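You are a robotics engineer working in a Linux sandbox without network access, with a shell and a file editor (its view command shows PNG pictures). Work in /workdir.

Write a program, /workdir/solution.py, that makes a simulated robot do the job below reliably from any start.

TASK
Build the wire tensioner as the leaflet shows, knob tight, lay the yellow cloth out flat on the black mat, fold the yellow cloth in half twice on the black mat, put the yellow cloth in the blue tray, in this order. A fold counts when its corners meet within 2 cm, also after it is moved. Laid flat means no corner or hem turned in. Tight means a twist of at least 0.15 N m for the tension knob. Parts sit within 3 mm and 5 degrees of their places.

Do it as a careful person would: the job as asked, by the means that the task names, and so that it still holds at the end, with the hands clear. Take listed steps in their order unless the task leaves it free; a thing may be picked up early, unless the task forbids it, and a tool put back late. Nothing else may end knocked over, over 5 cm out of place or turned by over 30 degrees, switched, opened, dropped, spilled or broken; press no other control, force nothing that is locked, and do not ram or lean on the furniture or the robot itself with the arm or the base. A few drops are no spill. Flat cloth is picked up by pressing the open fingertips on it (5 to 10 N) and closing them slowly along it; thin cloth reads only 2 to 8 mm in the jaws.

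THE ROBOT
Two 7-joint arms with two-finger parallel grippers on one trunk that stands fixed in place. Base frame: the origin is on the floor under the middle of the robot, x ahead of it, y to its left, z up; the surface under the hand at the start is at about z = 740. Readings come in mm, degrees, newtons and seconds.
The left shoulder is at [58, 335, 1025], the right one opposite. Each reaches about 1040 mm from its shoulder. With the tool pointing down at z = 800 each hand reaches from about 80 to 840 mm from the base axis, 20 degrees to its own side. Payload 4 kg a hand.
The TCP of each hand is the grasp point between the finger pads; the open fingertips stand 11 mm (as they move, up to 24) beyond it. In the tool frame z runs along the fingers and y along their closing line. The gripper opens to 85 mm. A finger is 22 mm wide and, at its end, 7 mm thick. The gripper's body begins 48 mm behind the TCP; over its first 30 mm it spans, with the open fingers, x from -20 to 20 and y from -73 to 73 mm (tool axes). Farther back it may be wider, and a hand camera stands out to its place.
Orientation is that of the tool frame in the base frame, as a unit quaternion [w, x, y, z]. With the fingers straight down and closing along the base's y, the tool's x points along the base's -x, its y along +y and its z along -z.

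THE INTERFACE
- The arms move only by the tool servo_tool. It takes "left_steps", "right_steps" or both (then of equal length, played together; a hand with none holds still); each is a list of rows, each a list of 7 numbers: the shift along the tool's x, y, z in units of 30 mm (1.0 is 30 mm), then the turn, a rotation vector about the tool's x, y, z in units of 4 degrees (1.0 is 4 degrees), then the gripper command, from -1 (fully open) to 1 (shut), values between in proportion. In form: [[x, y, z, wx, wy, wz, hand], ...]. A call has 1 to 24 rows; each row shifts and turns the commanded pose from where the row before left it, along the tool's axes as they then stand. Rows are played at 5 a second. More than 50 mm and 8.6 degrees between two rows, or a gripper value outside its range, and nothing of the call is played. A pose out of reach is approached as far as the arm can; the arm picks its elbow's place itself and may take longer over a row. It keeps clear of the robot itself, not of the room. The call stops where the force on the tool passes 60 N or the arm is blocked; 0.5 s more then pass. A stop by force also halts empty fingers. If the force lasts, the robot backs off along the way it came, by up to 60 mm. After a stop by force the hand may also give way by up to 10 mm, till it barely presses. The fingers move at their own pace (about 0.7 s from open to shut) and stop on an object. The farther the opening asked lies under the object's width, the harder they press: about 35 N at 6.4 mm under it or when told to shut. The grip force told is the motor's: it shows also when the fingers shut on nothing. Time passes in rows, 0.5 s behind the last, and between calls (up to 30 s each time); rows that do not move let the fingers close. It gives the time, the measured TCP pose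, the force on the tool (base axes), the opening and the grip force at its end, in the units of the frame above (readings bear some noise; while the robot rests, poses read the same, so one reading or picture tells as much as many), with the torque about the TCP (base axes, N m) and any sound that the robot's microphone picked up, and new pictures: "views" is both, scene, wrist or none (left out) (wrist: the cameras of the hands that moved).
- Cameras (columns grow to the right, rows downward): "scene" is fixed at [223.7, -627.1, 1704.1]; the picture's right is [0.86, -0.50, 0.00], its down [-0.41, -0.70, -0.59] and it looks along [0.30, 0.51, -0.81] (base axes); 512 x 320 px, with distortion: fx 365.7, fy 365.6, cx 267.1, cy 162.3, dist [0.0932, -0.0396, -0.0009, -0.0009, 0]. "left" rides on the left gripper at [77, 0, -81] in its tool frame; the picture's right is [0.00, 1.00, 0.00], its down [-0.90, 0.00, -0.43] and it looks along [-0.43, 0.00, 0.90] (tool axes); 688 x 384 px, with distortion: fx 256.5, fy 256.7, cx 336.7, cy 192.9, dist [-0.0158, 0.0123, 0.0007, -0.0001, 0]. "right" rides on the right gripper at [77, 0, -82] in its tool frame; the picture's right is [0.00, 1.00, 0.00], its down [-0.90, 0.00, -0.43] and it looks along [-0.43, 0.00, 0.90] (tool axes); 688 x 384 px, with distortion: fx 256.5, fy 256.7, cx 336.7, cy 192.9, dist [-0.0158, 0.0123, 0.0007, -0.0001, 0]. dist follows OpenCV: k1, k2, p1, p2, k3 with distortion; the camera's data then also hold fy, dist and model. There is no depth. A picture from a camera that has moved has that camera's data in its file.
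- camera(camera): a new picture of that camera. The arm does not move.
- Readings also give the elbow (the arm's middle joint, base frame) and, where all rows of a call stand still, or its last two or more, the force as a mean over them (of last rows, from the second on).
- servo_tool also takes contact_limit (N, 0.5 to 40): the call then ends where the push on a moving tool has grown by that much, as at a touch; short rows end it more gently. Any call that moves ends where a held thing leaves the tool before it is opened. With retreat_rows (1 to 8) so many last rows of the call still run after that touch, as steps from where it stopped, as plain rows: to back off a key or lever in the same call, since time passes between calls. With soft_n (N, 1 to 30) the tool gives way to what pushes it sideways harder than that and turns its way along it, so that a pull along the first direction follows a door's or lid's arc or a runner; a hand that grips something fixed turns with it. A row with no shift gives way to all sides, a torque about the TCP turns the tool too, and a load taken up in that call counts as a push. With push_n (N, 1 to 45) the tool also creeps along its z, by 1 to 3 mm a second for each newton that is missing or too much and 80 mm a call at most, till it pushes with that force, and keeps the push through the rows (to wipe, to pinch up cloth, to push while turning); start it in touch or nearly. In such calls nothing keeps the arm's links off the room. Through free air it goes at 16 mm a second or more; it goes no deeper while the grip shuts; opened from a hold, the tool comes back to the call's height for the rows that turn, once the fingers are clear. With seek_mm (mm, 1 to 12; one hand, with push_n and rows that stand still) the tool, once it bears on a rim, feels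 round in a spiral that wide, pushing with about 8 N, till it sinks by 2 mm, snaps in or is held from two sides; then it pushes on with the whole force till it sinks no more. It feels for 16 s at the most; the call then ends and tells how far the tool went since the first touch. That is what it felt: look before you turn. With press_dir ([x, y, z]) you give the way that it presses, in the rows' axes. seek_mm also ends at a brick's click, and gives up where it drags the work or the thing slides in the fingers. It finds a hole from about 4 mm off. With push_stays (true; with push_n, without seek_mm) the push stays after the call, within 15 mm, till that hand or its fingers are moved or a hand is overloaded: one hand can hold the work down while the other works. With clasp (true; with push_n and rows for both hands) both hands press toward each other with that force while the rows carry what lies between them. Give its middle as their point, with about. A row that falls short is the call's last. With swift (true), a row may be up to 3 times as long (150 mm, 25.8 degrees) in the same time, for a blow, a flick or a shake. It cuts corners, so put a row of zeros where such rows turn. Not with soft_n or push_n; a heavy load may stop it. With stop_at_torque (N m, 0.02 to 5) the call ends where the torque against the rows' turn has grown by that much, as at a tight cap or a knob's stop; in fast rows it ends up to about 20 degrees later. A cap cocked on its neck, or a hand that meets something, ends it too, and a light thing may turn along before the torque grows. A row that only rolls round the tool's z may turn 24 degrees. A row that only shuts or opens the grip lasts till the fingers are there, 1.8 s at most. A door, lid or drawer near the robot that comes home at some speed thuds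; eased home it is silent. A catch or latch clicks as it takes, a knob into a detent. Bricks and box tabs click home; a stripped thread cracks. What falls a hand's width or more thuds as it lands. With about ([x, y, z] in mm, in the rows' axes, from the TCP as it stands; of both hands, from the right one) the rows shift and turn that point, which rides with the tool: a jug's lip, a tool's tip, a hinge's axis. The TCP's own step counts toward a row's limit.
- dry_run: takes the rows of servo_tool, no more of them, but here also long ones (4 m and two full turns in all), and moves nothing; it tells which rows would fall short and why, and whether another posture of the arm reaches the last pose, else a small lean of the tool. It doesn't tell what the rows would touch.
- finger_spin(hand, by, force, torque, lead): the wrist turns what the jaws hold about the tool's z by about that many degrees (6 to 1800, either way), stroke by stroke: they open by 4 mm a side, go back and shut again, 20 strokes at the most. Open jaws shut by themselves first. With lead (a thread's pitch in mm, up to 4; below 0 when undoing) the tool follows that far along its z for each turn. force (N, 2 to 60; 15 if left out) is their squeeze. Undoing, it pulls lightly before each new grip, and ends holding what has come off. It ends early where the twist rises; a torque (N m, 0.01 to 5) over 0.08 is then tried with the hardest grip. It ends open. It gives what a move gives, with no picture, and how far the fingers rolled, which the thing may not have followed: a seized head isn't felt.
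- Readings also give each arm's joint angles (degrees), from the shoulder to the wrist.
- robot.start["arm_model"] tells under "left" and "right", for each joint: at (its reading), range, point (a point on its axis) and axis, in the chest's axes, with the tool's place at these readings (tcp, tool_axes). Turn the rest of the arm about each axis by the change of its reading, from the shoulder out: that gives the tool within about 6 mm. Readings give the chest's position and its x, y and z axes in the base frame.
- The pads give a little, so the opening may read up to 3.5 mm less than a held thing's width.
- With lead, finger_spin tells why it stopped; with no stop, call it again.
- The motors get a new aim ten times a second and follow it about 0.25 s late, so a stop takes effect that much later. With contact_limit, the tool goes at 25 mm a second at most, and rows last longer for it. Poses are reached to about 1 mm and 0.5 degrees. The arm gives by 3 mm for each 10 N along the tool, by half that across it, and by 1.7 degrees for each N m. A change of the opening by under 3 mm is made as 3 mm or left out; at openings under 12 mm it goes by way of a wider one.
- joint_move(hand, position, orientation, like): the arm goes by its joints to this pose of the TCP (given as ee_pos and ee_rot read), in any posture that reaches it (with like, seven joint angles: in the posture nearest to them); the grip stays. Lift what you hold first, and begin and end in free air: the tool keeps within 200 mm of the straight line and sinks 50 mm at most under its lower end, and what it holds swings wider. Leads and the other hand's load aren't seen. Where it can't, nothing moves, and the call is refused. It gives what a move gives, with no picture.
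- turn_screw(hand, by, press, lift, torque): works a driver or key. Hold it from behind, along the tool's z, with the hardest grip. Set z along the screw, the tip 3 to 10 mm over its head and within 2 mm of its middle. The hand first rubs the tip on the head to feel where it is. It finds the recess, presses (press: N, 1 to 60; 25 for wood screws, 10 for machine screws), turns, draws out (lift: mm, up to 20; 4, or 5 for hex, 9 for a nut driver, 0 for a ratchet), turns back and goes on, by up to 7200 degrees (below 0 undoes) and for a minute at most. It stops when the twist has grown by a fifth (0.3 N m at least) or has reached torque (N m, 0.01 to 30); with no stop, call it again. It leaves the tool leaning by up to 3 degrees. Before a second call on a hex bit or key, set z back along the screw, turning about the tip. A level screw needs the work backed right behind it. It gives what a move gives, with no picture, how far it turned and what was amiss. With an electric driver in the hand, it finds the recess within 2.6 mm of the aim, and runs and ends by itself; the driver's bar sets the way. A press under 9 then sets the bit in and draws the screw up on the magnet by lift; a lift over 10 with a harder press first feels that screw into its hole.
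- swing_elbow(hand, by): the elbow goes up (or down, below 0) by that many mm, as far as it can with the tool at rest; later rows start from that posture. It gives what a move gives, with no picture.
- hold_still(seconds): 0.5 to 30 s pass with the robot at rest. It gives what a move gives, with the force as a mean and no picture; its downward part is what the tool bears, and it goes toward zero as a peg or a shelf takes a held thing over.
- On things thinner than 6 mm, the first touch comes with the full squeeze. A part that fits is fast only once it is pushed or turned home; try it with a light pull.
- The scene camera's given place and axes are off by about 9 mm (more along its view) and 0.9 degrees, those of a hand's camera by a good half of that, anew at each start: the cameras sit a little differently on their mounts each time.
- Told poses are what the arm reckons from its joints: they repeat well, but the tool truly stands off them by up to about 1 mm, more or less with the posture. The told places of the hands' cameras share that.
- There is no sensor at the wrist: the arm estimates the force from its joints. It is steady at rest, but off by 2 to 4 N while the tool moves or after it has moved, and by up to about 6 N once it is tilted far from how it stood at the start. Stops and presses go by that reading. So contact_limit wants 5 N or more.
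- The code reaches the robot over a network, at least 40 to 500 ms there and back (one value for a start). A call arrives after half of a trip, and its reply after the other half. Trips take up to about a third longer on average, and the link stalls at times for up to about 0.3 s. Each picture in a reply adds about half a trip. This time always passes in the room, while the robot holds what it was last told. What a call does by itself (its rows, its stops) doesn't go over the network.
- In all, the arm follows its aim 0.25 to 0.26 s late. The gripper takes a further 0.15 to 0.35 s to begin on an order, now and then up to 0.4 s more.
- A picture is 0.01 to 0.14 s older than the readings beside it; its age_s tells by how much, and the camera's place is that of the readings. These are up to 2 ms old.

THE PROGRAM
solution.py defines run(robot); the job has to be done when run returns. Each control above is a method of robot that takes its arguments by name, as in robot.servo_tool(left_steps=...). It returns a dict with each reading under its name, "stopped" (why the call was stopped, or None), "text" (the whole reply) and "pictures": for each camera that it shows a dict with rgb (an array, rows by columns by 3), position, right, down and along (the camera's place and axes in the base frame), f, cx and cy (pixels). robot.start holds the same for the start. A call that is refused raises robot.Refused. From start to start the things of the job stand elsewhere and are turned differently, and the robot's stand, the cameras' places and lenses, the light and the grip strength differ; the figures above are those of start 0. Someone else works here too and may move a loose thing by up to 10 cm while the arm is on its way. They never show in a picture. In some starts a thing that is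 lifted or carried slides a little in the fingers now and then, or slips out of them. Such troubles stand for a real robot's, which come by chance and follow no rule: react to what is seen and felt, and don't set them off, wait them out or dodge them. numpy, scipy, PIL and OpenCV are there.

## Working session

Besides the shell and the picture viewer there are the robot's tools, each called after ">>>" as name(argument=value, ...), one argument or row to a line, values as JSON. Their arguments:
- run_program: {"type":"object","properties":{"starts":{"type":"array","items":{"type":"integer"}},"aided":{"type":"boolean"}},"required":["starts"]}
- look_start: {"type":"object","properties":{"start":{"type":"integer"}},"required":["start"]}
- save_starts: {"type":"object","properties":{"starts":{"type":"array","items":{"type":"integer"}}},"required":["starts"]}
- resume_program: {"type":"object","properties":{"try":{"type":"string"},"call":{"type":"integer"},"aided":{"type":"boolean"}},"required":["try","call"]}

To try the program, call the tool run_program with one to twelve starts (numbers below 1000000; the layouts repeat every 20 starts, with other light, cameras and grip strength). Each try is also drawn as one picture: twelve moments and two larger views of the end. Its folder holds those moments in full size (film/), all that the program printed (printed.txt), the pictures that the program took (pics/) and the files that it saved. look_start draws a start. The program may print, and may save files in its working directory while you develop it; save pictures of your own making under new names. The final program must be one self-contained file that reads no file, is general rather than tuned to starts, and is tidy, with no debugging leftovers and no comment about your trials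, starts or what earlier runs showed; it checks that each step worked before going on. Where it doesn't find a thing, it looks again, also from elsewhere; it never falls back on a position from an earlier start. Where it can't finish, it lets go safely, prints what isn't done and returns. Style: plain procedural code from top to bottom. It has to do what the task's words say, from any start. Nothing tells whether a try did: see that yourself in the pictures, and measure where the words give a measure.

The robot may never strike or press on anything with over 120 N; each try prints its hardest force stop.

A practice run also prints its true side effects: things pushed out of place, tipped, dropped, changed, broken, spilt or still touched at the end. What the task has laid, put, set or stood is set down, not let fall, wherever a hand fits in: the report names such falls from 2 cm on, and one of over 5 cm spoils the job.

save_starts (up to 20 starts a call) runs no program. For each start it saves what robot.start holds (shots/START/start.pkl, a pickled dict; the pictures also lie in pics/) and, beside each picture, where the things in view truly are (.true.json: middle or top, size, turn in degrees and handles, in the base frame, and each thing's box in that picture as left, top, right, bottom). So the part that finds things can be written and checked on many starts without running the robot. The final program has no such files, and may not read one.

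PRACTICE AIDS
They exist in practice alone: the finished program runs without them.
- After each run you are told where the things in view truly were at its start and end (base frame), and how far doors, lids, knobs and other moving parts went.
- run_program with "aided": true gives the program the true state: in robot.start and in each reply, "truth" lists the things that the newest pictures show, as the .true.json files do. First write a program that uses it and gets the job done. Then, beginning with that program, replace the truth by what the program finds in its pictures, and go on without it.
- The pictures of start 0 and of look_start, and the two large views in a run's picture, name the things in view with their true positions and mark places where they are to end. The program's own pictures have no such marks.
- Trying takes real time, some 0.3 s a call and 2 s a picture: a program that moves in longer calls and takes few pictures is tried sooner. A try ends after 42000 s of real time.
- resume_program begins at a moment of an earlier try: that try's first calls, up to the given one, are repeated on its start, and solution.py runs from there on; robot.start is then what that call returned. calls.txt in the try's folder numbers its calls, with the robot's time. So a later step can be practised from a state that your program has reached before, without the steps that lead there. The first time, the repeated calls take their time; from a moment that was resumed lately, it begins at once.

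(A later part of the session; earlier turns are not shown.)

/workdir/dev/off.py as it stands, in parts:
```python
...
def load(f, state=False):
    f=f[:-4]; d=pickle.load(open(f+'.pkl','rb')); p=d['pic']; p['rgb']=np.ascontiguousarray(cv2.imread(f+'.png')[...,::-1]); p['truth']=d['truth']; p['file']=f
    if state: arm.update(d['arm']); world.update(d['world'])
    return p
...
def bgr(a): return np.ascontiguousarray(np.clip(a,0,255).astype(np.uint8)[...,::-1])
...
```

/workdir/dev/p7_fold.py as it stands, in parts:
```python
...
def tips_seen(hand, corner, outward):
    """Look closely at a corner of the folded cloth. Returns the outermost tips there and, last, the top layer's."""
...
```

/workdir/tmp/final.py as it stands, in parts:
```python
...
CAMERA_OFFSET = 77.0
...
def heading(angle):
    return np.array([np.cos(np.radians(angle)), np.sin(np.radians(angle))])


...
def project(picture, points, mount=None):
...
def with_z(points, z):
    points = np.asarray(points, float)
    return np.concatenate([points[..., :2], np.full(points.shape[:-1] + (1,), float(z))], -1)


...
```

```bash
cd /workdir/dev; grep -n "yellow_in" p*.py | cut -c1-170; grep -E "\|s(11[1-9]|12[0-3])\]" /workdir/runs/122_start135/log.txt | cut -c1-200; grep -n "force" /workdir/runs/122_start135/log.txt | cut -c1-220; python3 ep.py 122 | cut -c1-250
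```

```text
p5_cloth.py:8:def yellow_in(picture, centre, half, z):
p5_cloth.py:25:        seen, valid, places = yellow_in(picture, centre, half, world["mat_z"] + height)
p7_fold.py:147:    yellow, _, places = yellow_in(shoot("left"), near, 75, world["mat_z"] + 2)
p7_fold.py:389:    yellow = yellow_in(shoot("right"), edge + (22, 32), 14, world["mat_z"])[0]
[742|1402|s111] FOLD1 [597, -129, 743] [[-1, -1, 9], [24, -338, 1], [20, -337, 0]] tip [[102, -15, -259], [97, -14, -260]] max 339 open 0.52 top 756.0 gap [85.1, 85.1]
[742|1402|s111] folded? [ 1.6  0.9  0.6 -3.3] 1.009
[754|1411|s114] PAT21 [597, -129, 743] [[-1, -1, 9], [24, -338, 1], [20, -337, 0]] tip [[102, 256, -290], [97, 257, -291]] max 339 open 0.52 top 756.0 gap [85.1, 0.0]
[771|1426|s117] PAT25 [597, -129, 743] [[-1, -1, 9], [24, -338, 1], [20, -337, 0]] tip [[101, 256, -291], [97, 257, -292]] max 339 open 0.52 top 756.0 gap [85.1, 0.0]
[789|1442|s120] TIPS24 [597, -129, 743] [[-1, -1, 10], [24, -338, 1], [20, -337, 0]] tip [[101, 256, -291], [97, 257, -292]] max 339 open 0.52 top 756.0 gap [85.1, 0.0]
[796|1447|s122] VIEW [[540, 205, 744], [536, 203, 743], [597, -129, 743], [596, -128, 753]] 0.52 756.0 [85.1, 85.1]
[796|1447|s122] flat? [149.2  -1.6 149.4   3.5] True 5.7 0.504 [np.float64(4.2), np.float64(4.0), np.float64(3.1), np.float64(2.9)]
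[796|1447|s122] choice 0.5 0 0.91 True (True, -10, np.float64(-1.0), 300.0, False)
[807|1464|s122] pinched [('left', 4.1, array([416., 109., 768., 192.,   0.,  -1.])), ('right', 3.3, array([ 456., -107.,  768., -173.,   -0.,   -1.]))]
[813|1485|s122] taut 110 123 152 [(np.float64(-2.0), 4.1), (np.float64(2.3), 3.3)]
[813|1485|s122] span 349 300.0 300.0
333:[1458|2863|s182] !! stopped in row 18 (left hand): the force on the tool passed its limit at 62 N (the readings are from after the stop) (hand on the other arm); the commanded pose is now the measured one
34 B f 54 T(0:56) 50 D(0:52,2:57) 52 H(0:29,1:60) 64 H(2:55,1:59) 100 <e3 in-2 z23> 100 P 100  FLAT 246
34 T 26 T(3:62) 42 T(1:58) 45 D(1:20,3:21) 74 R(0:58,2:46) 97 P 100  FLAT 161
34 T 28 T(1:59) T(1:76) 45 H(2:144,1:106) 47 H(3:34,1:59) 47 H(3:134,0:113) 30 T(3:17) 36 D(2:22,1:66) 37 H(3:42,1:54) 56 H(3:55,0:54) 82 H(1:71,0:54) 88 P 93 <e1 in-3 z15> P 99 <e1 in-4 z20> 99 <e1 in-3 z19> P 100 <e1 in-3 z19> P 100 <e1 in-4 z18> 9
34 F 52 H(3:54,1:49) 95 <e3 in6 z0> 95 <e3 in10 z0> P 100 <e3 in3 z0> P 100  FLAT 133
35 B f 52 T(0:55) 53 D(0:26,2:59) 54 H(0:33,1:59) 93 <e3 in32 z0> 97 R(1:55,2:59) 99 <e3 in3 z12> 99  FLAT 237
35 F 52 H(1:152,3:141) 51 D(1:44,2:50) 34 H(1:97,3:9) 45 T(1:26) 39 D(0:25,2:60) 37 H(1:52,2:21) 70 H(0:26,3:58) 84 P 88 P 89 R(2:57,3:57) 86 P 92 P 91 R(1:48,0:33) 86 P 93 P 98 R(2:59,3:55) 92 P 96 P 98 R(1:48,0:55) 93 R(3:55,0:57) 94 H(2:57,1:60) 7
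38 B f 61 H(0:56,1:58) 89 <e2 in5 z0> 91 <e2 in0 z2> P 99 P 100 R(3:55,2:55) 98 P 100  FLAT 181
38 T 26 T(1:64) 43 T(1:56) 56 D(1:35,3:110) 44 H(0:47,2:51) 54 H(0:58,1:55) 97 P 100 P 100  FLAT 232
38 T 27 T(1:63) T(0:90) T(0:111) T(0:127) T(0:424) T(0:390) 48 H(2:59,0:60) 37 T(3:67) 35 T(1:18) 32 D(1:38,3:101) 65 H(0:58,3:30) 80 R(0:57,1:52) 91 <e1 in12 z15> R(3:58,2:54) 81 H(3:59,2:58) 97 <e1 in-2 z18> <e3 in25 z0> 100 <e3 in23 z0> P 100 <e3 
39 B f 54 T(0:56) 37 D(0:15,2:57) 52 H(3:58,2:60) 65 H(3:47,2:58) 71 H(1:54,2:58) 67 H(0:54,1:61) 95 <e3 in41 z0> 95 <e3 in43 z0> R(1:57,2:61) 99 <e3 in1 z0> 99 <e3 in4 z0> P 100 <e3 in0 z0> 57 H(0:55,1:60) 88 R(1:60,2:60) 90 <e3 in2 z15> <e1 in0 z0>
39 T 27 T(3:64) 39 T(2:31) 41 T(3:75) 48 T(1:57) 47 D(1:57,2:15) 60 H(2:59,3:56) 91 <e1 in3 z31> 95 <e1 in-2 z30> P 100 R(3:55,0:59) 98 P 100 H(2:56,1:58) 99 P 100  FLAT 437
40 B f 63 H(0:53,1:57) 90 <e3 in32 z0> R(1:24,2:58) 83 P 91 P 100 R(0:55,3:55) 99 P 100  FLAT 179
40 T 26 T(1:63) 41 T(0:47) 30 T(0:25) 31 D(0:27,2:41) 37 H(0:31,1:42) 80 R(2:46,3:58) 93 H(1:57,0:60) 96 P 100 P 100 R(2:55,3:55) 98 P 100  FLAT 319
40 T 30 T(2:68) 39 T(3:116) 33 T(3:43) 42 D(2:81,1:58) 44 H(2:35,0:59) 35 T(1:87) 46 T(3:67) 40 T(1:42) 52 D(0:56,2:55) 47 H(1:55,3:78) 44 T(0:56) 36 T(2:21) 39 D(2:14,0:28) 38 H(2:43,1:54) 42 T(2:57) 51 D(2:18,0:23) 50 T(1:65) 29 T(2:23) 41 D(2:25,0
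41 B f 63 H(0:58,1:58) 82 R(3:57,0:56) 99 P 100  FLAT 104
41 T 25 T(1:58) 35 T(1:86) 36 T(2:50) 40 T(1:45) 51 D(1:27,3:40) 50 H(2:57,3:29) 67 H(3:42,0:34) 66 H(2:61,1:45) 88 R(3:53,0:52) 88 R(2:58,1:48) 72 R(2:57,3:54) 92 P 98 P 100 100 <e3 in-2 z12> P 99 P 100 84 H(1:91,0:57) 88 P 92 R(3:53,0:59) 93 <e1 in
42 B f 53 D(0:56,2:57) 50 H(3:38,2:8) 74 R(0:59,3:38) 90 P 97 P 100  FLAT 150
42 T 27 T(2:60) 42 H(2:86,2:41) 67 H(3:46,1:59) 98 <e3 in11 z0> 98 <e3 in11 z0> P 100 <e3 in11 z0> P 100 <e3 in12 z0> 100 <e3 in0 z0> 100 <e3 in1 z0> 99  FLAT 324
42 F 27 T(3:47) 42 T(0:65) 43 T(2:29) 57 D(3:55,1:60) 56 H(0:39,1:57) 57 H(0:58,1:56) 85 R(0:58,3:54) 98 P 100  FLAT 257
42 F 28 T(2:47) 61 D(1:57,3:58) 51 H(2:18,3:60) 52 D(1:53,3:41) 51 T(0:57) 27 T(1:59) 53 D(1:44,3:54) 44 H(2:18,3:17) 43 T(2:10) 22 T(1:7) 43 T(3:57) 44 D(3:53,1:28) 50 H(3:23,0:59) 92 <e1 in29 z0> 94 <e1 in23 z0> P 98 <e1 in23 z0> P 96 <e1 in24 z0> 
44 B f 55 T(0:55) 63 H(0:66,3:79) 74 H(0:30,1:58) 85 R(2:56,1:60) 96 <e3 in21 z0> 98 <e3 in35 z0> P 99 <e3 in26 z1> P 99 <e3 in29 z1> 100 <e3 in2 z0> 100 <e3 in3 z0> 98 P 100 P 100 R(3:55,0:58) 100 P 100  FLAT 534
44 T 27 T(3:63) 44 T(2:34) 29 T(3:30) 43 D(3:11,1:25) 48 H(0:40,1:28) 81 R(2:59,3:59) 97 P 100  FLAT 234
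44 F 52 H(2:142,1:150) 40 H(3:59,0:59) 90 R(1:55,0:57) 95 P 100  FLAT 128
44 F 52 H(3:60,1:49) 51 H(3:137,1:142) 48 T(0:56) 44 D(0:28,2:48) 42 H(0:23,1:29) 69 H(3:56,2:61) 86 R(0:57,3:54) 85 R(1:54,2:62) 88 R(0:54,1:57) 97 P 100 P 100 <e3 in6 z13> 100  FLAT 382
44 F 52 D(0:59,3:62) 81 R(0:59,3:59) 98 P 100  FLAT 76
45 B f 55 T(0:59) 48 D(0:58,2:56) 52 H(0:29,1:60) 96 <e3 in11 z0> <e1 in12 z0> 98 <e3 in11 z0> <e1 in12 z0> P 100 <e3 in12 z0> <e1 in12 z0> 100 <e1 in12 z0> 100 <e1 in12 z0> 63 H(3:59,2:57) 96 <e3 in14 z0> 98 <e3 in12 z0> P 100 <e3 in11 z0> P 100 <e3
45 T 26 T(1:63) 39 T(2:13) 32 T(2:29) 42 D(2:27,0:60) 50 H(1:6,0:57) 47 D(2:24,0:25) 49 H(1:9,0:28) 87 H(2:57,3:59) 88 H(2:59,1:40) 86 R(2:60,3:58) 83 T(3:61) 60 D(3:54,1:59) 49 H(0:44,1:55) 89 P 94 P 100 98 P 100 P 100 R(3:55,0:58) 98 P 100  FLAT 58
49 B f 52 T(0:59) 55 D(0:23,2:58) 51 H(3:59,2:56) 87 P 95 P 94 R(0:40,3:37) 94 P 96 P 96 R(1:59,2:58) 98 P 100  FLAT 253
49 F 28 T(2:42) 33 T(3:68) 33 T(1:36) 55 D(1:13,3:54) 52 H(2:57,3:38) 81 R(2:60,1:56) 98 P 100  FLAT 224
49 T 26 T(3:65) 40 T(2:8) 38 T(3:56) 60 D(3:49,0:46) 48 T(2:73) 40 D(2:11,3:55) 48 H(2:20,1:21) 56 D(2:59,0:23) 55 H(2:55,3:53) 75 R(2:59,1:55) 94 R(1:57,0:58) 97 P 100 P 100  FLAT 432
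50 B f 50 50 H(0:56,1:57) 49 D(0:55,2:52) 50 T(0:57) 36 D(0:23,2:92) 53 H(0:29,1:57) 83 R(2:56,1:57) 100 <e3 in14 z0> 100 <e3 in13 z0> 90 R(1:55,0:61) 100 P 100  FLAT 412
50 T 28 T(1:62) 40 T(0:14) 34 T(1:57) 38 T(3:19) 37 T(0:61) 30 T(3:55) 32 T(0:16) 52 D(1:23,3:50) 52 H(1:24,0:61) 96 P 100  FLAT 352
50 F 28 T(1:47) 35 D(0:19,3:113) 44 D(0:36,3:103) 41 H(0:30,2:60) 49 H(0:143,3:123) 50 H(0:9,2:61) 44 T(1:74) 43 T(2:55) 52 D(2:53,1:41) 61 H(2:20,1:61) 74 R(3:62,0:54) 78 R(2:66,1:61) 78 R(3:52,0:52) 99 P 100 P 100  FLAT 547
```

```bash
cd /workdir/dev; cat p6_handling.py
```

```text
# ---------------------------------------------------------------- handling the cloth

PINCH_GAP, PINCH_INSET, PINCH_FORCE = 48.0, 12, 9.0
DEEPEST_EAR = 38
ROUNDS = 200
BOXES = {"tray": ((220, 240), 25), "tub": ((150, 170), 40)}


def pinch_from(place, direction, share=1.0, gap=PINCH_GAP):
    """A pinch with one fingertip at this place and the other a gap away; share is how much of the way the first one sweeps."""
    return {"at": place + gap / 2 * unit(direction), "line": bearing(direction), "gap": gap, "share": share}


def pinch_along_hem(stretch, inward):
    """A pinch that gathers the corner at the start of a stretch of outline along its hem."""
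    along = unit(stretch[PINCH_INSET + 48] - stretch[PINCH_INSET])
    return pinch_from(stretch[PINCH_INSET] + 9 * unit(inward - along * (inward @ along)), along)


def pinch_across_tip(outline, index, gap=PINCH_GAP):
    """A pinch that takes a point of the outline from both sides."""
    before, after = outline.take([index - 35, index + 35], 0, mode="wrap")
    across = unit(after - before)
    inward = heading(bearing(across) + 90)
    middle = (before + after) / 2
    middle = middle + max(20 - (middle - outline[index]) @ inward, 0) * inward
    return pinch_from(middle - gap / 2 * across, across, 0.5, gap)


def pinches_at(outline, index, past=0):
    """The ways to pinch a tip of the outline: along the hem after it or before it, so far past it, or across it if it is narrow."""
    if distance(*outline.take([index - 60, index + 60], 0, mode="wrap")) < 62:
        return [dict(pinch_across_tip(outline, index), beyond=22)] * 2
    hems = [outline.take(index + sense * np.arange(past, past + 70), 0, mode="wrap") for sense in (1, -1)]
    return [dict(pinch_along_hem(hem, heading(bearing(hem[60] - hem[0]) + turn)), beyond=PINCH_INSET + PINCH_GAP + 1.3 * past)
            for hem, turn in zip(hems, (90, -90))]


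def room_at(xy, yaw, gap):
    """The least distance from a hand that works on the mat here to the things that stand round it."""
    low, tall = foot_obstacles()
    return room_for_hand(xy, yaw, gap, low + [(world["rims"], 8)], tall + [(world["leaflet"], -35)])


def fit_hand(hand, pinch, turn, goal):
    """The pinch with a yaw at which this hand can make it and then bring it, turned by so much, to the goal; or None."""
    options = []
    for yaw in np.arange(-540, 540, 180) + (pinch["line"] + 90) % 180:
        strain = max(abs(yaw - middle_yaw(hand, pinch["at"])), abs(yaw + turn - middle_yaw(hand, goal)))
        room = room_at(pinch["at"], yaw, pinch["gap"])
        if strain < 163 and room > 4 and reaches(hand, tip_pose(hand, pinch["at"], 0, yaw, level=pinch["gap"] > 0)):
            room = min(room, *(room_at(goal + (x, 0), yaw + turn, pinch["gap"]) for x in (-40, 0, 40)))
            options.append((strain + 4 * max(25 - room, 0), yaw))
    return dict(pinch, yaw=min(options)[1]) if options else None


def sweep_jaws(pinches, opening, force):
    """Shut or open the jaws slowly with the fingertips pressed on the cloth, each finger going its share of the way."""
    steps = {}
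    for hand, pinch in pinches.items():
        shares = np.concatenate([np.zeros(3), np.linspace(0, 1, 12), [1]])
        gaps = (pinch["gap"] + 6) * shares if opening else pinch["gap"] * (1 - shares)
        drift = (pinch["share"] - 0.5) * np.sign(heading(pinch["line"]) @ heading(pinch["yaw"] + 90))
        steps[hand + "_steps"] = [[0.0, float(drift * (before - gap) / 30), 0.0, 0.0, 0.0, 0.0, grip_for(gap)]
                                  for before, gap in zip(gaps, gaps[1:])]
        arm[hand]["grip"] = grip_for(gaps[-1])
    if note(bot.servo_tool(**steps, push_n=force))["stopped"]:
        set_jaws({hand: pinch["gap"] * opening for hand, pinch in pinches.items()}, 5)


def fingertips(hand):
    """The place over which the hand's shut fingertips stand."""
    return (arm[hand]["pose"][:3] + tip_reach(0) * axes_of(arm[hand]["pose"])[:, 2])[:2]


def gripping(hands):
    return all(0.6 < arm[hand]["gap"] < 30 for hand in hands)


def hover(pinches, height):
    """Bring the hands over their pinches, from a fresh posture if they fall short. Returns whether they are there."""
    for hand, pinch in pinches.items():
        arm[hand]["grip"] = grip_for(pinch["gap"])
    poses = {hand: tip_pose(hand, pinch["at"], height, pinch["yaw"], level=True) for hand, pinch in pinches.items()}
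    if cross_over(poses, over_stud(), step=48):
        return True
    for hand in pinches:
        log("hover again", hand, arm[hand]["joints"], arm[hand]["pose"], poses[hand])
        park(hand, afresh=True)
    return cross_over(poses, over_stud(), step=48)


def pinch_up(pinches, above=28):
    """Press the open fingertips on the cloth and shut them along it. Returns whether every hand has hold of it."""
    if not hover(pinches, above):
        log("hover missed", [(arm[h]["pose"], pinches[h]) for h in pinches])
        return False
    follow({hand: [tip_pose(hand, pinch["at"], 1, pinch["yaw"], level=True)] for hand, pinch in pinches.items()}, 5, contact_limit=8)
    sweep_jaws(pinches, False, PINCH_FORCE)
    log("pinched", [(h, arm[h]["gap"], arm[h]["pose"].round()) for h in pinches])
    return gripping(pinches)


def finger_pose(xy, height, gap, yaw, lean, toward):
    """The pose with the inner edge of the fingertip that lies toward this side this high over a place."""
    pose = pose_at(xy, world["mat_z"] + height, yaw, lean)
    axes = axes_of(pose)
    pose[:3] -= tip_reach(gap) * axes[:, 2] + gap / 2 * axes[:, 1] * np.sign(axes[:2, 1] @ toward)
    return pose


def work_jaws(hand, pose_for, gaps, **options):
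    """Take the jaws from the first of these openings through the others, the hand moving as the poses that go with them do."""
    arm[hand]["grip"] = grip_for(gaps[-1])
    rows = [row_between(pose_for(before), pose_for(gap), grip_for(gap)) for before, gap in zip(gaps, gaps[1:])]
    if note(bot.servo_tool(**{hand + "_steps": rows}, **options))["stopped"]:
        set_jaws({hand: gaps[-1]})


def take_folded_edge(hand, spot, inward, yaw, first, layers):
    """Set one fingertip on a spot of the cloth and sweep the folded edge up against it with the other. Returns whether it is held.

    The hand leans just so much that the one finger bears the load while the other skims the mat."""
    def pose_for(gap, height=0.0):
        return finger_pose(spot, height, gap, yaw, lean_toward(inward, min(np.degrees(0.9 * layers / (gap + 7)), 10)), inward)

    arm[hand]["grip"] = grip_for(first)
    if not travel(hand, pose_for(first, 40), over_stud(), step=48):
        return False
    lower(hand, pose_for(first, 2), 5, 8)
    work_jaws(hand, pose_for, [first] * 3 + list(np.linspace(first, 0, 15)) + [0], push_n=8)
    log("edge", arm[hand]["gap"]); shoot(hand, "edge")
    return gripping([hand])


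def carry(stations, step, holders=None):
    """Take the held cloth through these stations, each a pose for every hand.

    Returns whether the hands, or the holders among them, have come to the last one and still hold it."""
    hands = list(stations[0])
    for attempt in range(5):
        stopped = follow({hand: [poses[hand] for poses in stations] for hand in hands}, step) or ""
        for hand in hands:
            if "left the tool" in stopped and hand + " hand" in stopped:
                set_jaws({hand: 33})
        misses = [max(miss(hand, poses[hand]) for hand in hands) for poses in stations]
        if misses[-1] < 10 or not gripping(holders or hands):
            break
        log("short", [(stations[-1][h].round(), arm[h]["pose"].round(), arm[h]["joints"].round()) for h in hands], DBG["reply"]["text"].split("time_s")[0][:200])
        stations = stations[min(np.argmin(misses) + attempt % 2, len(stations) - 1):]
    return gripping(holders or hands) and misses[-1] < 25


def let_go():
    """Set down on the mat whatever the hands still hold, and open them."""
    holders = [hand for hand in HANDS if gripping([hand])]
    if len(holders) == 1 and arm[holders[0]]["pose"][2] > world["mat_z"] + 50:
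        hand = holders[0]
        other = HANDS[hand == "left"]
        park(other)
        drape(hand, arm[hand]["pose"][3], arm[hand]["pose"][2] - world["mat_z"])
    elif holders:
        follow({hand: [tip_pose(hand, arm[hand]["pose"], 8, arm[hand]["pose"][3])] for hand in holders}, 20, contact_limit=8)
    set_jaws({hand: 60 for hand in HANDS})


# ---------------------------------------------------------------- laying the cloth out flat

def drape_line(hand):
    """Where this hand ends when it drapes the cloth across the mat, and the direction in which it goes."""
    middle = world["mat"]["middle"]
    end = np.array([min(middle[0] + 150, 730), middle[1] + 10 + 130 * SIDE[hand]])
    return end, heading(np.degrees(np.arccos((end[0] - middle[0] + 175) / 415)) * SIDE[hand])


def drape(hand, yaw, length):
    """Let the cloth hang from one hand and trail it out over the mat, so that its lowest corner ends up showing."""
    end, way = drape_line(hand)
    run = min(length + 110, 500)
    here = arm[hand]["pose"]
    lifted = [tip_pose(hand, here, 150, here[3]), tip_pose(hand, (here[:2] + end - run * way) / 2, length, (here[3] + yaw) / 2)]
    lifted = [pose for pose in lifted if pose[2] > here[2]]
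    stations = [(run, length), (run - 45, length - 25), (45, 45), (0, 6)]
    trailing = [tip_pose(hand, end - back * way, height, yaw) for back, height in stations]
    if not carry([{hand: pose} for pose in lifted + trailing], 35) and gripping([hand]):
        lower(hand, tip_pose(hand, world["mat"]["middle"], 60, arm[hand]["pose"][3]), 20, 12)
    world["last held"] = [fingertips(hand)]
    set_jaws({hand: 50})


def heap_in(picture, centre, half):
    """The outline of the heap of cloth in this picture, or None."""
    outline = cloth_in([picture], centre, half, 20)
    return outline if outline is not None and area_of(outline) > 6000 else None


def box_in(picture, name, centre, half):
    """The rim of the blue tray or of the white tub in this picture, or None."""
    sides, height = BOXES[name]
    rgb, valid, origin = top_view(picture, centre, half, world["table"] + height, 2.0)
    red, _, blue = np.moveaxis(np.log(blur(rgb, 0.8) + 4), -1, 0)
    wooden = valid & (red - blue > 0.2)
    if not wooden.any():
        return None
    red, blue = red - np.median(red[wooden]), blue - np.median(blue[wooden])
    pale, bluish = valid & (blue > 0.47) & (red > -0.12), valid & (blue - red > 0.78)
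    labels, count = ndimage.label(closed(opened(bluish, 1), 5) if name == "tray" else closed(pale, 2))
    for label in range(1, count + 1):
        box = rectangle_of(labels == label, origin, 2.0)
        if np.abs(np.sort(box["sides"]) - sides).max() < 25:
            return box
    return None


def note_rim(box):
    """Add a box's rim to the things that the fingers keep off."""
    if box is not None:
        corners = cv2.boxPoints((tuple(box["middle"]), tuple(box["sides"]), box["yaw"]))
        world["rims"] = np.vstack([world["rims"], *np.linspace(corners, np.roll(corners, 1, 0), 60)])


def find_heap():
    """Look over the table for the cloth. Returns the hand on its side, and its outline."""
    for hand, y in (("left", 340), ("left", 120), ("left", 540), ("right", -150), ("right", -400)):
        xy = np.array([min(world["mat"]["middle"][0], 540), world["mat"]["middle"][1] + y])
        arm[hand]["grip"] = -1.0
        park(HANDS[hand == "left"])
        travel(hand, viewing_pose(xy, world["table"] + 440, 90 * SIDE[hand], 10), over_stud(), step=48, within=15)
        picture = shoot(hand)
        heap = heap_in(picture, xy + (80, 0), 400)
        note_rim(box_in(picture, "tray", xy, 400))
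        if heap is not None:
            note_rim(box_in(picture, "tub", heap.mean(0), 220))
            return hand, heap
    raise Trouble("the yellow cloth was not found")


def corner_pinch(hand, heap, inset):
    """Look from straight above at the heap's near corner on the mat's side. Returns a pinch there, clear of all rims, or None."""
    outward = heading(-135 * SIDE[hand])
    corner = heap[np.argmax(heap @ outward)]
    for _ in range(4):
        yaw = wrist_yaws(hand, corner, bearing(heap.mean(0) - corner) + 90 * SIDE[hand], 360.0) or [180 * SIDE[hand]]
        travel(hand, viewing_pose(corner, world["table"] + 270, yaw[0], 15), over_stud(), step=48, within=15)
        heap = heap_in(shoot(hand), corner, 300)
        if heap is None:
            return None
        before, corner = corner, heap[np.argmax(heap @ outward - 0.2 * np.linalg.norm(heap - corner, axis=1))]
        if distance(corner, before) < 20:
            inward = unit(heap.mean(0) - corner)
            pinch = max((pinch_from(corner + on * inward, inward) for on in range(inset, inset + 140, 4)),
                        key=lambda p: min(room_for_hand(p["at"], p["line"] + 90, p["gap"] + 16, [(world["rims"], 0)], []), 4))
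            log("inset", inset, round(distance(pinch["at"], corner) - 24))
            return dict(pinch, yaw=yaw[0] + wrap(pinch["line"] + 90 - yaw[0], 180))
    return None


def fetch_cloth():
    """Pinch the heap by a corner and tow it out over the mat, so that the hems beside that corner come to lie straight."""
    for attempt in range(8):
        hand, heap = find_heap()
        pinch = corner_pinch(hand, heap, 20 + 7 * attempt)
        if pinch is None:
            continue
        if pinch_up({hand: pinch}, 60):
            start = pinch["at"]
            end = np.array([min(world["mat"]["middle"][0] + 20, 560), world["mat"]["middle"][1] - 150 * SIDE[hand]])
            turn = wrap(bearing(start - end) - pinch["line"])
            stations = ((0, 60, 0), (0.12, 130, 0), (0.55, 130, 0), (0.9, 65, 10), (1.06, 50, 30), (1, 8, 30))
            if carry([{hand: tip_pose(hand, start + share * (end - start), height, pinch["yaw"] + min(2 * share, 1) * turn,
                                      lean=lean_toward(end - start, lean))} for share, height, lean in stations], 25):
                set_jaws({hand: 50})
                world["last held"] = [end]
                return
        let_go()
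    raise Trouble("the yellow cloth could not be picked up")


def cloth_middle(depth, width, way):
    """Where the middle of a cloth this deep and wide should lie: on the mat, with room ahead of the hem that is held."""
    mat = world["mat"]
    play = np.maximum((mat["sides"] - (depth, width)) / 2 - 16, 0)
    wanted = (min(mat["middle"][0] + way * (150 - depth / 2), 560), max(mat["middle"][1] + 15, 30))
    return np.clip(wanted, mat["middle"] - play, mat["middle"] + play)


def plan_spread(pinches, inward, depth, ridges=False):
    """Share two pinches out between the hands, so that the cloth, which lies inward of them, can be laid along x; or None.

    With ridges, the pinches gather the cloth along the direction in which it is laid."""
    for first, second in sorted((pinches, pinches[::-1]), key=lambda pair: -pair[0]["at"][1]):
< truncated lines 294-331 >
...eturn False


def draw_taut(height, longest, force=5):
    """Draw the hands apart, at most this far, till the cloth pulls. Returns half the distance at which it is just taut."""
    middle, half, turn, yaws = held_pair()
    if 2 * half < longest:
        follow({hand: [pose] for hand, pose in pair_poses(middle, longest / 2, turn, height, yaws).items()}, 4, contact_limit=force)
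    log("taut", round(half), round(held_pair()[1]), round(longest / 2), [(arm[h]["force"][1], arm[h]["gap"]) for h in HANDS])
    return max(held_pair()[1] - 8, half)


def spread(job):
    """Lift the cloth by two pinches, touch it down on a shallow slope and trail it out over the mat.

    Returns whether it was held by the ends of a diagonal."""
    pinches, depth, ridges, forward = job["pinches"], job["depth"], job["ridges"], np.array([job["way"], 0.0])
    limit = 175 if job["way"] > 0 else world["mat"]["middle"][0] + 222
    start = job["middle"] - min(job["way"] * (job["middle"][0] - limit), depth / 2 + 110) * forward
    hanging = depth - PINCH_GAP - 7 if ridges else min(depth + 31, LONG_SIDE - 9)
    taut = np.clip((LONG_SIDE + SHORT_SIDE - depth - 14 - distance(*(pinch["at"] for pinch in pinches.values()))) / 2, 0, 20)
    if not (pinch_up(pinches) and lift_pair(start, 0, hanging + 16, taut if ridges else 0)):
        let_go()
        return False
    _, half, _, yaws = held_pair()
    if ridges:
        yaws = {hand: yaw + wrap(90 - yaw, 180) for hand, yaw in yaws.items()}
    else:
        beyond = sum(pinch["beyond"] for pinch in pinches.values())
        half = draw_taut(hanging + 16, np.hypot(LONG_SIDE, SHORT_SIDE) - beyond - 30)
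        if job.get("tug"):
            draw_taut(hanging + 16, 2 * half + 66, 14)
        depth = 240 if 2 * half + beyond > 385 else LONG_SIDE if 2 * half + beyond < 318 else SHORT_SIDE
        hanging = depth - 9
        log("span", round(2 * half + beyond), job["depth"], depth)
    end = job["middle"] + (hanging - depth / 2) * forward
    while half > 80 and min(room_at(end - back * forward + (0, SIDE[hand] * half), yaws[hand], PINCH_GAP)
                            for hand in HANDS for back in (0, 50)) < 6:
        half -= 10

    def poses(stations):
        return [pair_poses(end - back * forward, half, 0, height, yaws, height < 50, lean_toward(forward, lean))
                for back, height, lean in stations]

    run = distance(start, end)
    trailing = poses([(run, hanging + 16, 0), (0.9 * hanging + 0.1 * run, hanging - 14, 0), (55, 45, 0), (0, 28, 0)])
    landing = poses([(0, 24, 25), (4, 7, 25), (7, 5, 12), (7, 4, 0)] if ridges else [(-4, 3, 0)])
    if not (carry(trailing, 25) and carry(landing, 8)):
        let_go()
        return False
    sweep_jaws(pinches, True, 3)
    world["last held"] = [end + (depth - hanging) * forward + (0, SIDE[hand] * half) for hand in HANDS]
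    return depth < SHORT_SIDE


def press_and_draw(spots, shifts, force=6):
    """Press each hand's shut fingers on a spot of the cloth and draw it along the mat."""
    poses, moves = {}, {hand: np.pad(shifts[hand], (0, 4)) for hand in HANDS}
    for hand in HANDS:
        press = fit_hand(hand, {"at": spots[hand], "line": bearing(shifts[hand]), "gap": 0}, 0, spots[hand] + shifts[hand])
        if press is None:
            log("no draw", hand, spots[hand])
            return
        ends = [tip_pose(hand, spots[hand] + share * shifts[hand], 1, press["yaw"]) - share * moves[hand] for share in (0, 1)]
        poses[hand], arm[hand]["grip"] = max(ends, key=lambda pose: np.hypot(*pose[4:])), 1.0
    if cross_over({hand: pose + (0, 0, 27, 0, 0, 0) for hand, pose in poses.items()}, over_stud(), step=48):
        follow({hand: [pose] for hand, pose in poses.items()}, 5, contact_limit=8)
        follow({hand: [arm[hand]["pose"]] * 3 + [arm[hand]["pose"] + moves[hand]] for hand in HANDS}, 4, push_n=force)
        log("drawn", [arm[h]["force"] for h in HANDS], [arm[h]["joints"][[3, 5]] for h in HANDS])
    else: log("hover missed in draw", poses)


def pull_hem(outline, far):
    """Press the shut fingers on both corners of the far or the near hem and draw the slack out of the cloth."""
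    corners = corners_of(outline)
    ends = corners[[2, 1]] if far else corners[[3, 0]]
    across = unit(ends[0] - ends[1])
    outward = heading(bearing(across) + (-90 if far else 90))
    lacking = np.maximum(lacking_of(outline) - 4, 0)
    room = world["mat"]["sides"][0] / 2 - ((ends - world["mat"]["middle"]) @ outward).max()
    overhang = max(8 - within_rectangle(corners[[3, 0]] if far else corners[[2, 1]], world["mat"]).min(), 0)
    pull = np.clip(min(lacking[::2].max() + 25, 60) + overhang, 8, max(room - 10, 8)) * outward
    widen = min(lacking[1 if far else 3] / 2 + 2, 15) * across
    spots = {hand: end - 11 * outward - 14 * SIDE[hand] * across for hand, end in zip(HANDS, ends)}
    press_and_draw(spots, {hand: pull + SIDE[hand] * widen for hand in HANDS})


def from_last_hold(tip):
    return min((distance(tip["at"], place) for place in world["last held"]), default=LONG_SIDE)


def hem_spread(outline, tips, stalls):
    """The spread by the stretch of outline that looks most like a whole hem, or None.

    After rounds without gain it takes, in turn, a hem across from and a hem beside the one held last, and then tugs them too."""
    jobs = []
    wide_open, tug = share_of(outline) > 0.7, stalls in (3, 4, 5)
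    for first, last in product(tips, tips):
        stretch = stretch_of(outline, first, last)
        chord = distance(first["at"], last["at"])
        if not (170 < chord < LONG_SIDE + 15 and len(stretch) < min(1.6 * chord, LONG_SIDE + 40)):
            continue
        inward = inward_of(stretch)
        length = min((LONG_SIDE, SHORT_SIDE), key=lambda side: abs(side - len(stretch) + 3))
        bulge = -((stretch - stretch[0]) @ inward).min()
        held = sum(from_last_hold(tip) < 75 for tip in (first, last))
        score = np.sqrt(first["score"] * last["score"]) / (1 + ((length - len(stretch)) / 50) ** 2 + (bulge / 25) ** 2)
        score *= 0.2 ** abs(held - (stalls + 1) % 2) if stalls else 0.65 ** held
        square = all(65 < tip["angle"] < 115 and tip["blunt"] < 10 for tip in (first, last))
        ridges = bool(wide_open and square and chord > length - 45 and not tug)
        pinches = [pinches_at(outline, tip["index"], 0 if ridges else int(np.clip(1.5 * (tip["blunt"] - 5), 0, 45)))[way]
                   for tip, way in ((first, ridges), (last, not ridges))]
        job = plan_spread(pinches, inward, LONG_SIDE + SHORT_SIDE - length, ridges)
        if job:
            jobs.append(dict(job, score=score * (1 - abs(job["turn"]) / 1000), tug=tug))
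    return max(jobs, key=lambda job: job["score"], default=None)


def diagonal_spread(outline):
    """The spread by the two ends of the cloth if it lies stretched out from corner to corner, or None."""
    apart = np.linalg.norm(outline[::3, None] - outline[None, ::3], axis=-1)
    ends = 3 * np.array(np.unravel_index(apart.argmax(), apart.shape))
    if apart.max() < (345 if len(world["last held"]) == 1 else 365):
        return None
    across = heading(bearing(outline[ends[0]] - outline[ends[1]]) + 90)
    pairs = list(zip(pinches_at(outline, ends[0]), pinches_at(outline, ends[1])))
    jobs = (plan_spread(pair, sense * np.sign(across[0]) * across, 240) for sense in (-1, 1) for pair in pairs)
    return next(filter(None, jobs), None)


def drape_by_tip(outline, tips, skip):
    """Drape the cloth from a tip that is corner-like and far from its last hold, passing over so many of the best.

    Returns whether a hand could get at one."""
    tips = sorted(tips, key=lambda tip: -tip["score"] * from_last_hold(tip) ** 6)
    for tip, hand in product(tips[skip:] + tips, HANDS):
        end, way = drape_line(hand)
        turn = wrap(bearing(-way) - bearing(tip["inward"]))
        for pinch in filter(None, (fit_hand(hand, pinch, turn, end) for pinch in pinches_at(outline, tip["index"]))):
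            park(HANDS[hand == "left"])
            if pinch_up({hand: pinch}):
                drape(hand, pinch["yaw"] + turn, 440)
            else:
                let_go()
            return True
    return False


def shows_ear(outline):
    """Whether the outline is nearly whole, but for the tip of a corner."""
    corners = corners_of(outline)
    missing = [corner_end(outline, corners[k], outward_at(corners, k))[1] for k in range(4)]
    return lacking_of(outline).max() < 75 and any(6.5 < depth < DEEPEST_EAR for depth in missing)


def ears_of(outline, least):
    """Look at each corner from just outside it. Returns those that are turned in: hand, place, outward direction, depth."""
    corners, ears = corners_of(outline), []
    for pair in ((2, 1), (3, 0)):
        for hand in HANDS:
            arm[hand]["grip"] = -1.0
        cross_over({hand: viewing_pose(corners[k] + 40 * outward_at(corners, k), world["table"] + 260, 90 * SIDE[hand], 20)
                    for hand, k in zip(HANDS, pair)}, over_stud(), step=48, within=15)
        for hand, k in zip(HANDS, pair):
            seen, outward = cloth_in([shoot(hand)], corners[k], 110), outward_at(corners, k)
            end, missing = corner_end(outline if seen is None else seen, corners[k], outward)
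            tear("corner", k, end, outward, missing)
            if least < missing < DEEPEST_EAR:
                ears.append((hand, end - max(12 - missing, 0) * outward, outward, max(missing, 12)))
    return ears


def tucked_hem(outline):
    """A corner that is square though a strip of one hem is turned in beside it, in a list like that of the ears.

    It shortens the side that ends there, and the other hem draws in toward it."""
    corners, lacking = corners_of(outline), lacking_of(outline)
    if not (share_of(outline) > 0.955 and 10 < lacking.max() < 30):
        return []
    short, ends = np.argmax(lacking), []
    for corner, other, beside in (corners.take(short + np.array(order), 0, mode="wrap") for order in ((0, 1, -1), (1, 0, 2))):
        along, outward = unit(beside - corner), unit(corner - other)
        run, out = np.linalg.solve(np.column_stack([along, outward]), (outline - corner).T)
        hand = HANDS[int(corner[1] < corners[:, 1].mean())]
        ends.append((out[(40 < run) & (run < 90)].max(), (hand, corner + 14 * along, outward, 17)))
    return [max(ends, key=lambda end: end[0])[1]]


def nip_ear(hand, spot, yaw, height, rise):
    """Shut the jaws just clear of the cloth, on a tip that stands up from it, and rise toward the end. Returns their opening."""
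    arm[hand]["grip"], low = grip_for(56), tip_pose(hand, spot, height, yaw, level=True)
    go(hand, tip_pose(hand, spot, 40, yaw, level=True))
    go(hand, low, step=8, within=0.8)
    snap(hand, "down")
    work_jaws(hand, lambda gap: low + (0, 0, rise * max(1 - gap / 18, 0), 0, 0, 0), [*np.linspace(56, 0, 13), 0, 0])
    log("nip", arm[hand]["gap"]); snap(hand, "nipped")
    return arm[hand]["gap"]


def bend_back(hand, hinge, outward, depth, underneath):
    """Straighten a corner's tip that stays turned in, by bending it as far the other way. Returns whether the hand got at it.

    A tip that lies underneath is first brought to the top by turning the whole corner over."""
    pinch = fit_hand(hand, {"at": hinge, "line": bearing(outward), "gap": 56}, 0, hinge - 165 * outward)
    park(HANDS[hand == "left"])
    if pinch is None or not hover({hand: pinch}, 40):
        log("no room for ear")
        return False
    yaw = pinch["yaw"]
    name_ear(hinge, outward)

    def along(*stations):
        carry([{hand: tip_pose(hand, hinge - back * outward, height, yaw, height < 10, lean_toward(outward, lean))}
               for back, height, lean in stations], 10)

    def let_fall(toward):
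        work_jaws(hand, lambda gap: finger_pose(hinge, 0, gap, yaw, arm[hand]["pose"][4:], -toward), [0, 15, 30, 45, 45])
        go(hand, at_height(hand, arm[hand]["pose"][2] + 35), step=10)
        snap(hand, "risen")

    if not underneath and 0.6 < nip_ear(hand, hinge, yaw, 3.5, 0) < 2.1:
        along((10, 25, 0), (45, 42, 0), (85, 20, 0), (92, 6, 0))
        along((80, 28, 0), (45, 42, -10), (16, 28, -25))
    if underneath and take_folded_edge(hand, hinge - (depth + 10) * outward, -outward, yaw, depth + 24, 1):
        along((depth + 25, 30, 0), (depth + 70, 42, 0), (depth + 128, 8, 0))
        let_fall(-outward)
        if 0.6 < nip_ear(hand, hinge - (2 * depth + 137) * outward, yaw, 5.5, 3.5) < 2.8:
            along((135, 38, 0), (70, 50, 0), (8, 20, 0), (0, 4, 0))
    let_fall(outward)
    return True


def lay_flat():
    """Work the cloth open on the mat till it lies flat. Returns its outline.

    Draped from a corner it shows the opposite one; spread by both it is a triangle; spread by a hem it opens."""
    best_share, stalls, drapes, bends, triangle, pulls = 0.0, 0, 0, 0, False, []
    while world["rounds"] < ROUNDS:
        world["rounds"] += 1
        outline = look_at_mat()
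        tlog("VIEW")
        if outline is None or np.mean(within_rectangle(outline, world["mat"]) > -25) < 0.5:
            fetch_cloth()
            continue
        share = share_of(outline)
        if share > 0.8: log("true", *flatness())
        ears = ears_of(outline, 9.5 if pulls else 6.5) if share > 0.87 and (lies_flat(outline) or shows_ear(outline)) else []
        if stalls and not pulls and not ears:
            ears = tucked_hem(outline)
            log("tucked", ears)
        if ears and bends < 6 and not (bends % 2 and pulls and share < 0.985):
            reached = [bend_back(*ear, bends % 2) for ear in ears]
            bends, pulls = bends + 1 if any(reached) else 6, pulls or [False, True]
            continue
        if not ears and lies_flat(outline, 9 + min(stalls, 3)) and on_mat(outline):
            return outline
        if share > 0.8 and pulls and (ears or corners_show(outline, 9)):
            log("pull", pulls)
            pull_hem(outline, pulls.pop())
            continue
        stalls = 0 if share > best_share + 0.02 else stalls + 1
        best_share = max(best_share, share)
        hem = hem_spread(outline, all_tips_of(outline), stalls)
        diagonal = None if triangle or share > 0.6 else diagonal_spread(outline)
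        least = 0.03 if triangle or share > 0.6 else 0.6 if diagonal else 0.4
        job = hem if hem and hem["score"] > least else diagonal
        log("choice", round(share, 2), stalls, hem and round(hem["score"], 2), bool(diagonal), job and (job is hem, round(job["turn"]), job["way"], job["depth"], job["ridges"]))
        if job and stalls < (6 if share > 0.8 else 3):
            triangle, bends, pulls = spread(job), 0, [job["way"] < 0, job["way"] > 0]
            continue
        if not drape_by_tip(outline, tips_of(outline), drapes % 4 // 3):
            fetch_cloth()
        best_share, stalls, drapes, triangle, pulls = 0.0, 0, drapes + 1, False, []
    raise Trouble("the cloth does not lie flat")
```

```bash
cd /workdir/dev; sed -n 290,335p p6_handling.py; sed -n 322,342p /workdir/runs/122_start135/log.txt | cut -c1-260; cat > tv.py <<'E'
exec(open('/workdir/dev/off.py').read())
ims=[]
for a in sys.argv[1:]:
    r,s=a.split(':'); s=int(s)
    P=[load(glob.glob(f'/workdir/runs/{r}/s{k:03d}*.png')[0],True) for k in (s-2,s-1,s)]
    hand=P[0]['hand']; outward=-heading(P[0]['pose'][3]); corner=P[0]['pose'][:2]+(CAMERA_OFFSET-12)*outward
    corner_views=lambda *a:P
    tips=tips_seen(hand,corner,outward); T=np.array(P[0]['truth']['yellow cloth'][0]['own_corners'])
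    print(tips,T)
    for p in P:
        c=project(p,with_z(corner-10*outward,752)); im=cv2.resize(cv2.getRectSubPix(bgr(p['rgb']),(140,140),tuple(map(float,c))),None,fx=4,fy=4,interpolation=cv2.INTER_CUBIC)
        for q,col in ((tips[:3],(0,0,255)),(tips[3:],(255,0,0)),(T,(0,255,0))):
            for u in (project(p,q)-c+70)*4: cv2.circle(im,tuple(map(int,u)),4,col,1)
        ims.append(im)
cv2.imwrite('/workdir/tmp/m.png',np.vstack([np.hstack(ims[i:i+3]) for i in range(0,len(ims),3)]))
E
python3 tv.py 122_start135:114 122_start150:158
```

```text
    """Share two pinches out between the hands, so that the cloth, which lies inward of them, can be laid along x; or None.

    With ridges, the pinches gather the cloth along the direction in which it is laid."""
    for first, second in sorted((pinches, pinches[::-1]), key=lambda pair: -pair[0]["at"][1]):
        turn = wrap(90 - bearing(first["at"] - second["at"]))
        way = -np.sign(heading(bearing(inward) + turn)[0])
        middle = cloth_middle(depth, LONG_SIDE + SHORT_SIDE - depth, way) if depth >= SHORT_SIDE else cloth_middle(360, 400, 0)
        fitted = {hand: fit_hand(hand, pinch, turn, middle + (way * (depth / 2 - 30), 150 * SIDE[hand]))
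                  for hand, pinch in zip(HANDS, (first, second))}
        if abs(turn) < 115 and all(fitted.values()):
            return {"pinches": fitted, "turn": turn, "way": way, "middle": middle, "depth": depth, "ridges": ridges}
    return None


def pair_poses(middle, half, turn, height, yaws, level=False, lean=(0.0, 0.0)):
    """Poses for both hands, half this far to either side of a middle; unturned, the left one lies toward +y."""
    return {hand: tip_pose(hand, middle + half * heading(turn + 90 * SIDE[hand]), height, yaws[hand] + turn, level, lean) for hand in HANDS}


def held_pair():
    """The middle between both hands' fingertips, half their distance, how far the pair is turned, and their yaws if it were not."""
    left, right = map(fingertips, HANDS)
    turn = wrap(bearing(left - right) - 90)
    return (left + right) / 2, distance(left, right) / 2, turn, {hand: arm[hand]["pose"][3] - turn for hand in HANDS}


def lift_pair(goal, goal_turn, height, taut):
    """Raise the cloth between both hands and bring it, hanging free, over the goal. Returns whether they still hold it.

    If it slips from one hand before it has left the mat, the other lays it back."""
    middle, half, turn, yaws = held_pair()
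    via = (middle + world["mat"]["middle"]) / 2 if distance(middle, goal) > 150 else middle
    count, lying = int(abs(goal_turn - turn) // 25) + 1, pair_poses(middle, half, turn, 6, yaws)
    half += taut
    stations = [pair_poses((middle + via) / 2, half, turn, 0.45 * height, yaws), pair_poses(via, half, turn, height, yaws)]
    for share in np.arange(1, count + 1) / count:
        stations.append(pair_poses(via + share * (goal - via), half, turn + share * (goal_turn - turn), height, yaws))
    if carry(stations, 35):
        return True
    if arm["left"]["pose"][2] < world["mat_z"] + 0.85 * height:
        follow({hand: [lying[hand]] for hand in HANDS}, 25)
    return False


def draw_taut(height, longest, force=5):
    """Draw the hands apart, at most this far, till the cloth pulls. Returns half the distance at which it is just taut."""
[1409|2775|s178] corner 1 own 1 missing 6.0 in -2 z 13
[1412|2776|s179] corner 3 own 3 missing 7.2 in 6 z 12
[1412|2777|s180] flat? [41.5 18.2  4.4 48.4] False 22.1 0.873 [np.float64(4.0), np.float64(3.4), np.float64(3.3), np.float64(10.1)]
[1412|2777|s180] choice 0.87 0 0.51 False (True, -5, np.float64(-1.0), 340.0, False)
[1423|2791|s180] pinched [('left', 3.3, array([318.,  74., 767., 194.,  -0.,  -0.])), ('right', 2.2, array([ 329.,  -92.,  768., -176.,   -0.,   -0.]))]
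[1429|2806|s180] taut 82 97 147 [(np.float64(-4.4), 3.0), (np.float64(2.3), 1.9)]
[1429|2806|s180] span 307 340.0 340.0
[1444|2837|s182] VIEW [[285, -100, 743], [537, -72, 743], [560, 136, 744], [324, 163, 743]] 0.73 773.0 [85.1, 85.1]
[1444|2837|s182] flat? [84.4 79.1 80.7 27. ] False 3.2 0.716 [np.float64(8.1), np.float64(0.3), np.float64(0.3), np.float64(1.2), np.float64(1.3)]
[1444|2838|s182] choice 0.72 1 0.08 False (True, -15, np.float64(1.0), 340.0, False)
[1454|2852|s182] pinched [('left', 7.0, array([552., 131., 768., 202.,  -3.,  -1.])), ('right', 4.1, array([ 583.,   17.,  768., -179.,    3.,    0.]))]
[1458|2863|s182] !! stopped in row 18 (left hand): the force on the tool passed its limit at 62 N (the readings are from after the stop) (hand on the other arm); the commanded pose is now the measured one
[1458|2863|s182] short [(array([ 175.,   87., 1113.,  187.,    0.,    0.]), array([ 324.,   89., 1115.,  195.,   -5.,   -2.]), array([ 55.,   2.,  16.,  92.,  -4.,  81., -53.])), (array([ 175.,  -27., 1113., -194.,    0.,    0.]), array([ 336.,  -25., 1115., -
[1461|2871|s182] taut 57 55 152 [(np.float64(-5.7), 3.7), (np.float64(3.8), 1.9)]
[1461|2871|s182] span 234 340.0 340.0
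[1468|2889|s182] !! stopped in row 3 (left hand): the arm was blocked (hand on the other arm); the commanded pose is now the measured one
[1468|2889|s182] short [(array([590.,  87., 769., 188.,   0.,  -0.]), array([584.,  87., 788., 188.,  -4.,   0.]), array([ 26.,  50.,   7.,  79., -13.,  50., -22.])), (array([ 590.,  -27.,  769., -193.,    0.,   -0.]), array([ 584.,  -28.,  788., -193.,    4.,
[1479|2914|s184] VIEW [[310, -25, 768], [517, -76, 743], [605, 81, 756], [371, 111, 743]] 0.51 775.0 [85.1, 85.1]
[1479|2914|s184] flat? [ 87.4 133.3  81.1  94.9] False 14.2 0.495 [np.float64(3.7), np.float64(0.9), np.float64(6.6), np.float64(4.0), np.float64(1.9)]
[1479|2914|s184] choice 0.5 2 0.32 False None
[1493|2934|s184] pinched [('left', 3.3, array([337., -69., 768., 205.,  -0.,  -0.]))]
[[ 596.22 -131.03  763.8 ]
 [ 599.22 -130.03  765.8 ]
 [ 596.22 -113.03  745.8 ]
 [ 595.22 -127.03  751.8 ]] [[ 540.  205.  744.]
 [ 536.  203.  743.]
 [ 597. -129.  743.]
 [ 596. -128.  752.]]
[[427.42 362.23 747.6 ]
 [428.42 361.23 747.6 ]
 [445.42 361.23 750.6 ]
 [444.42 361.23 751.6 ]] [[429. 360. 749.]
 [445. 360. 751.]
 [424. 369. 745.]
 [426. 365. 746.]]
```

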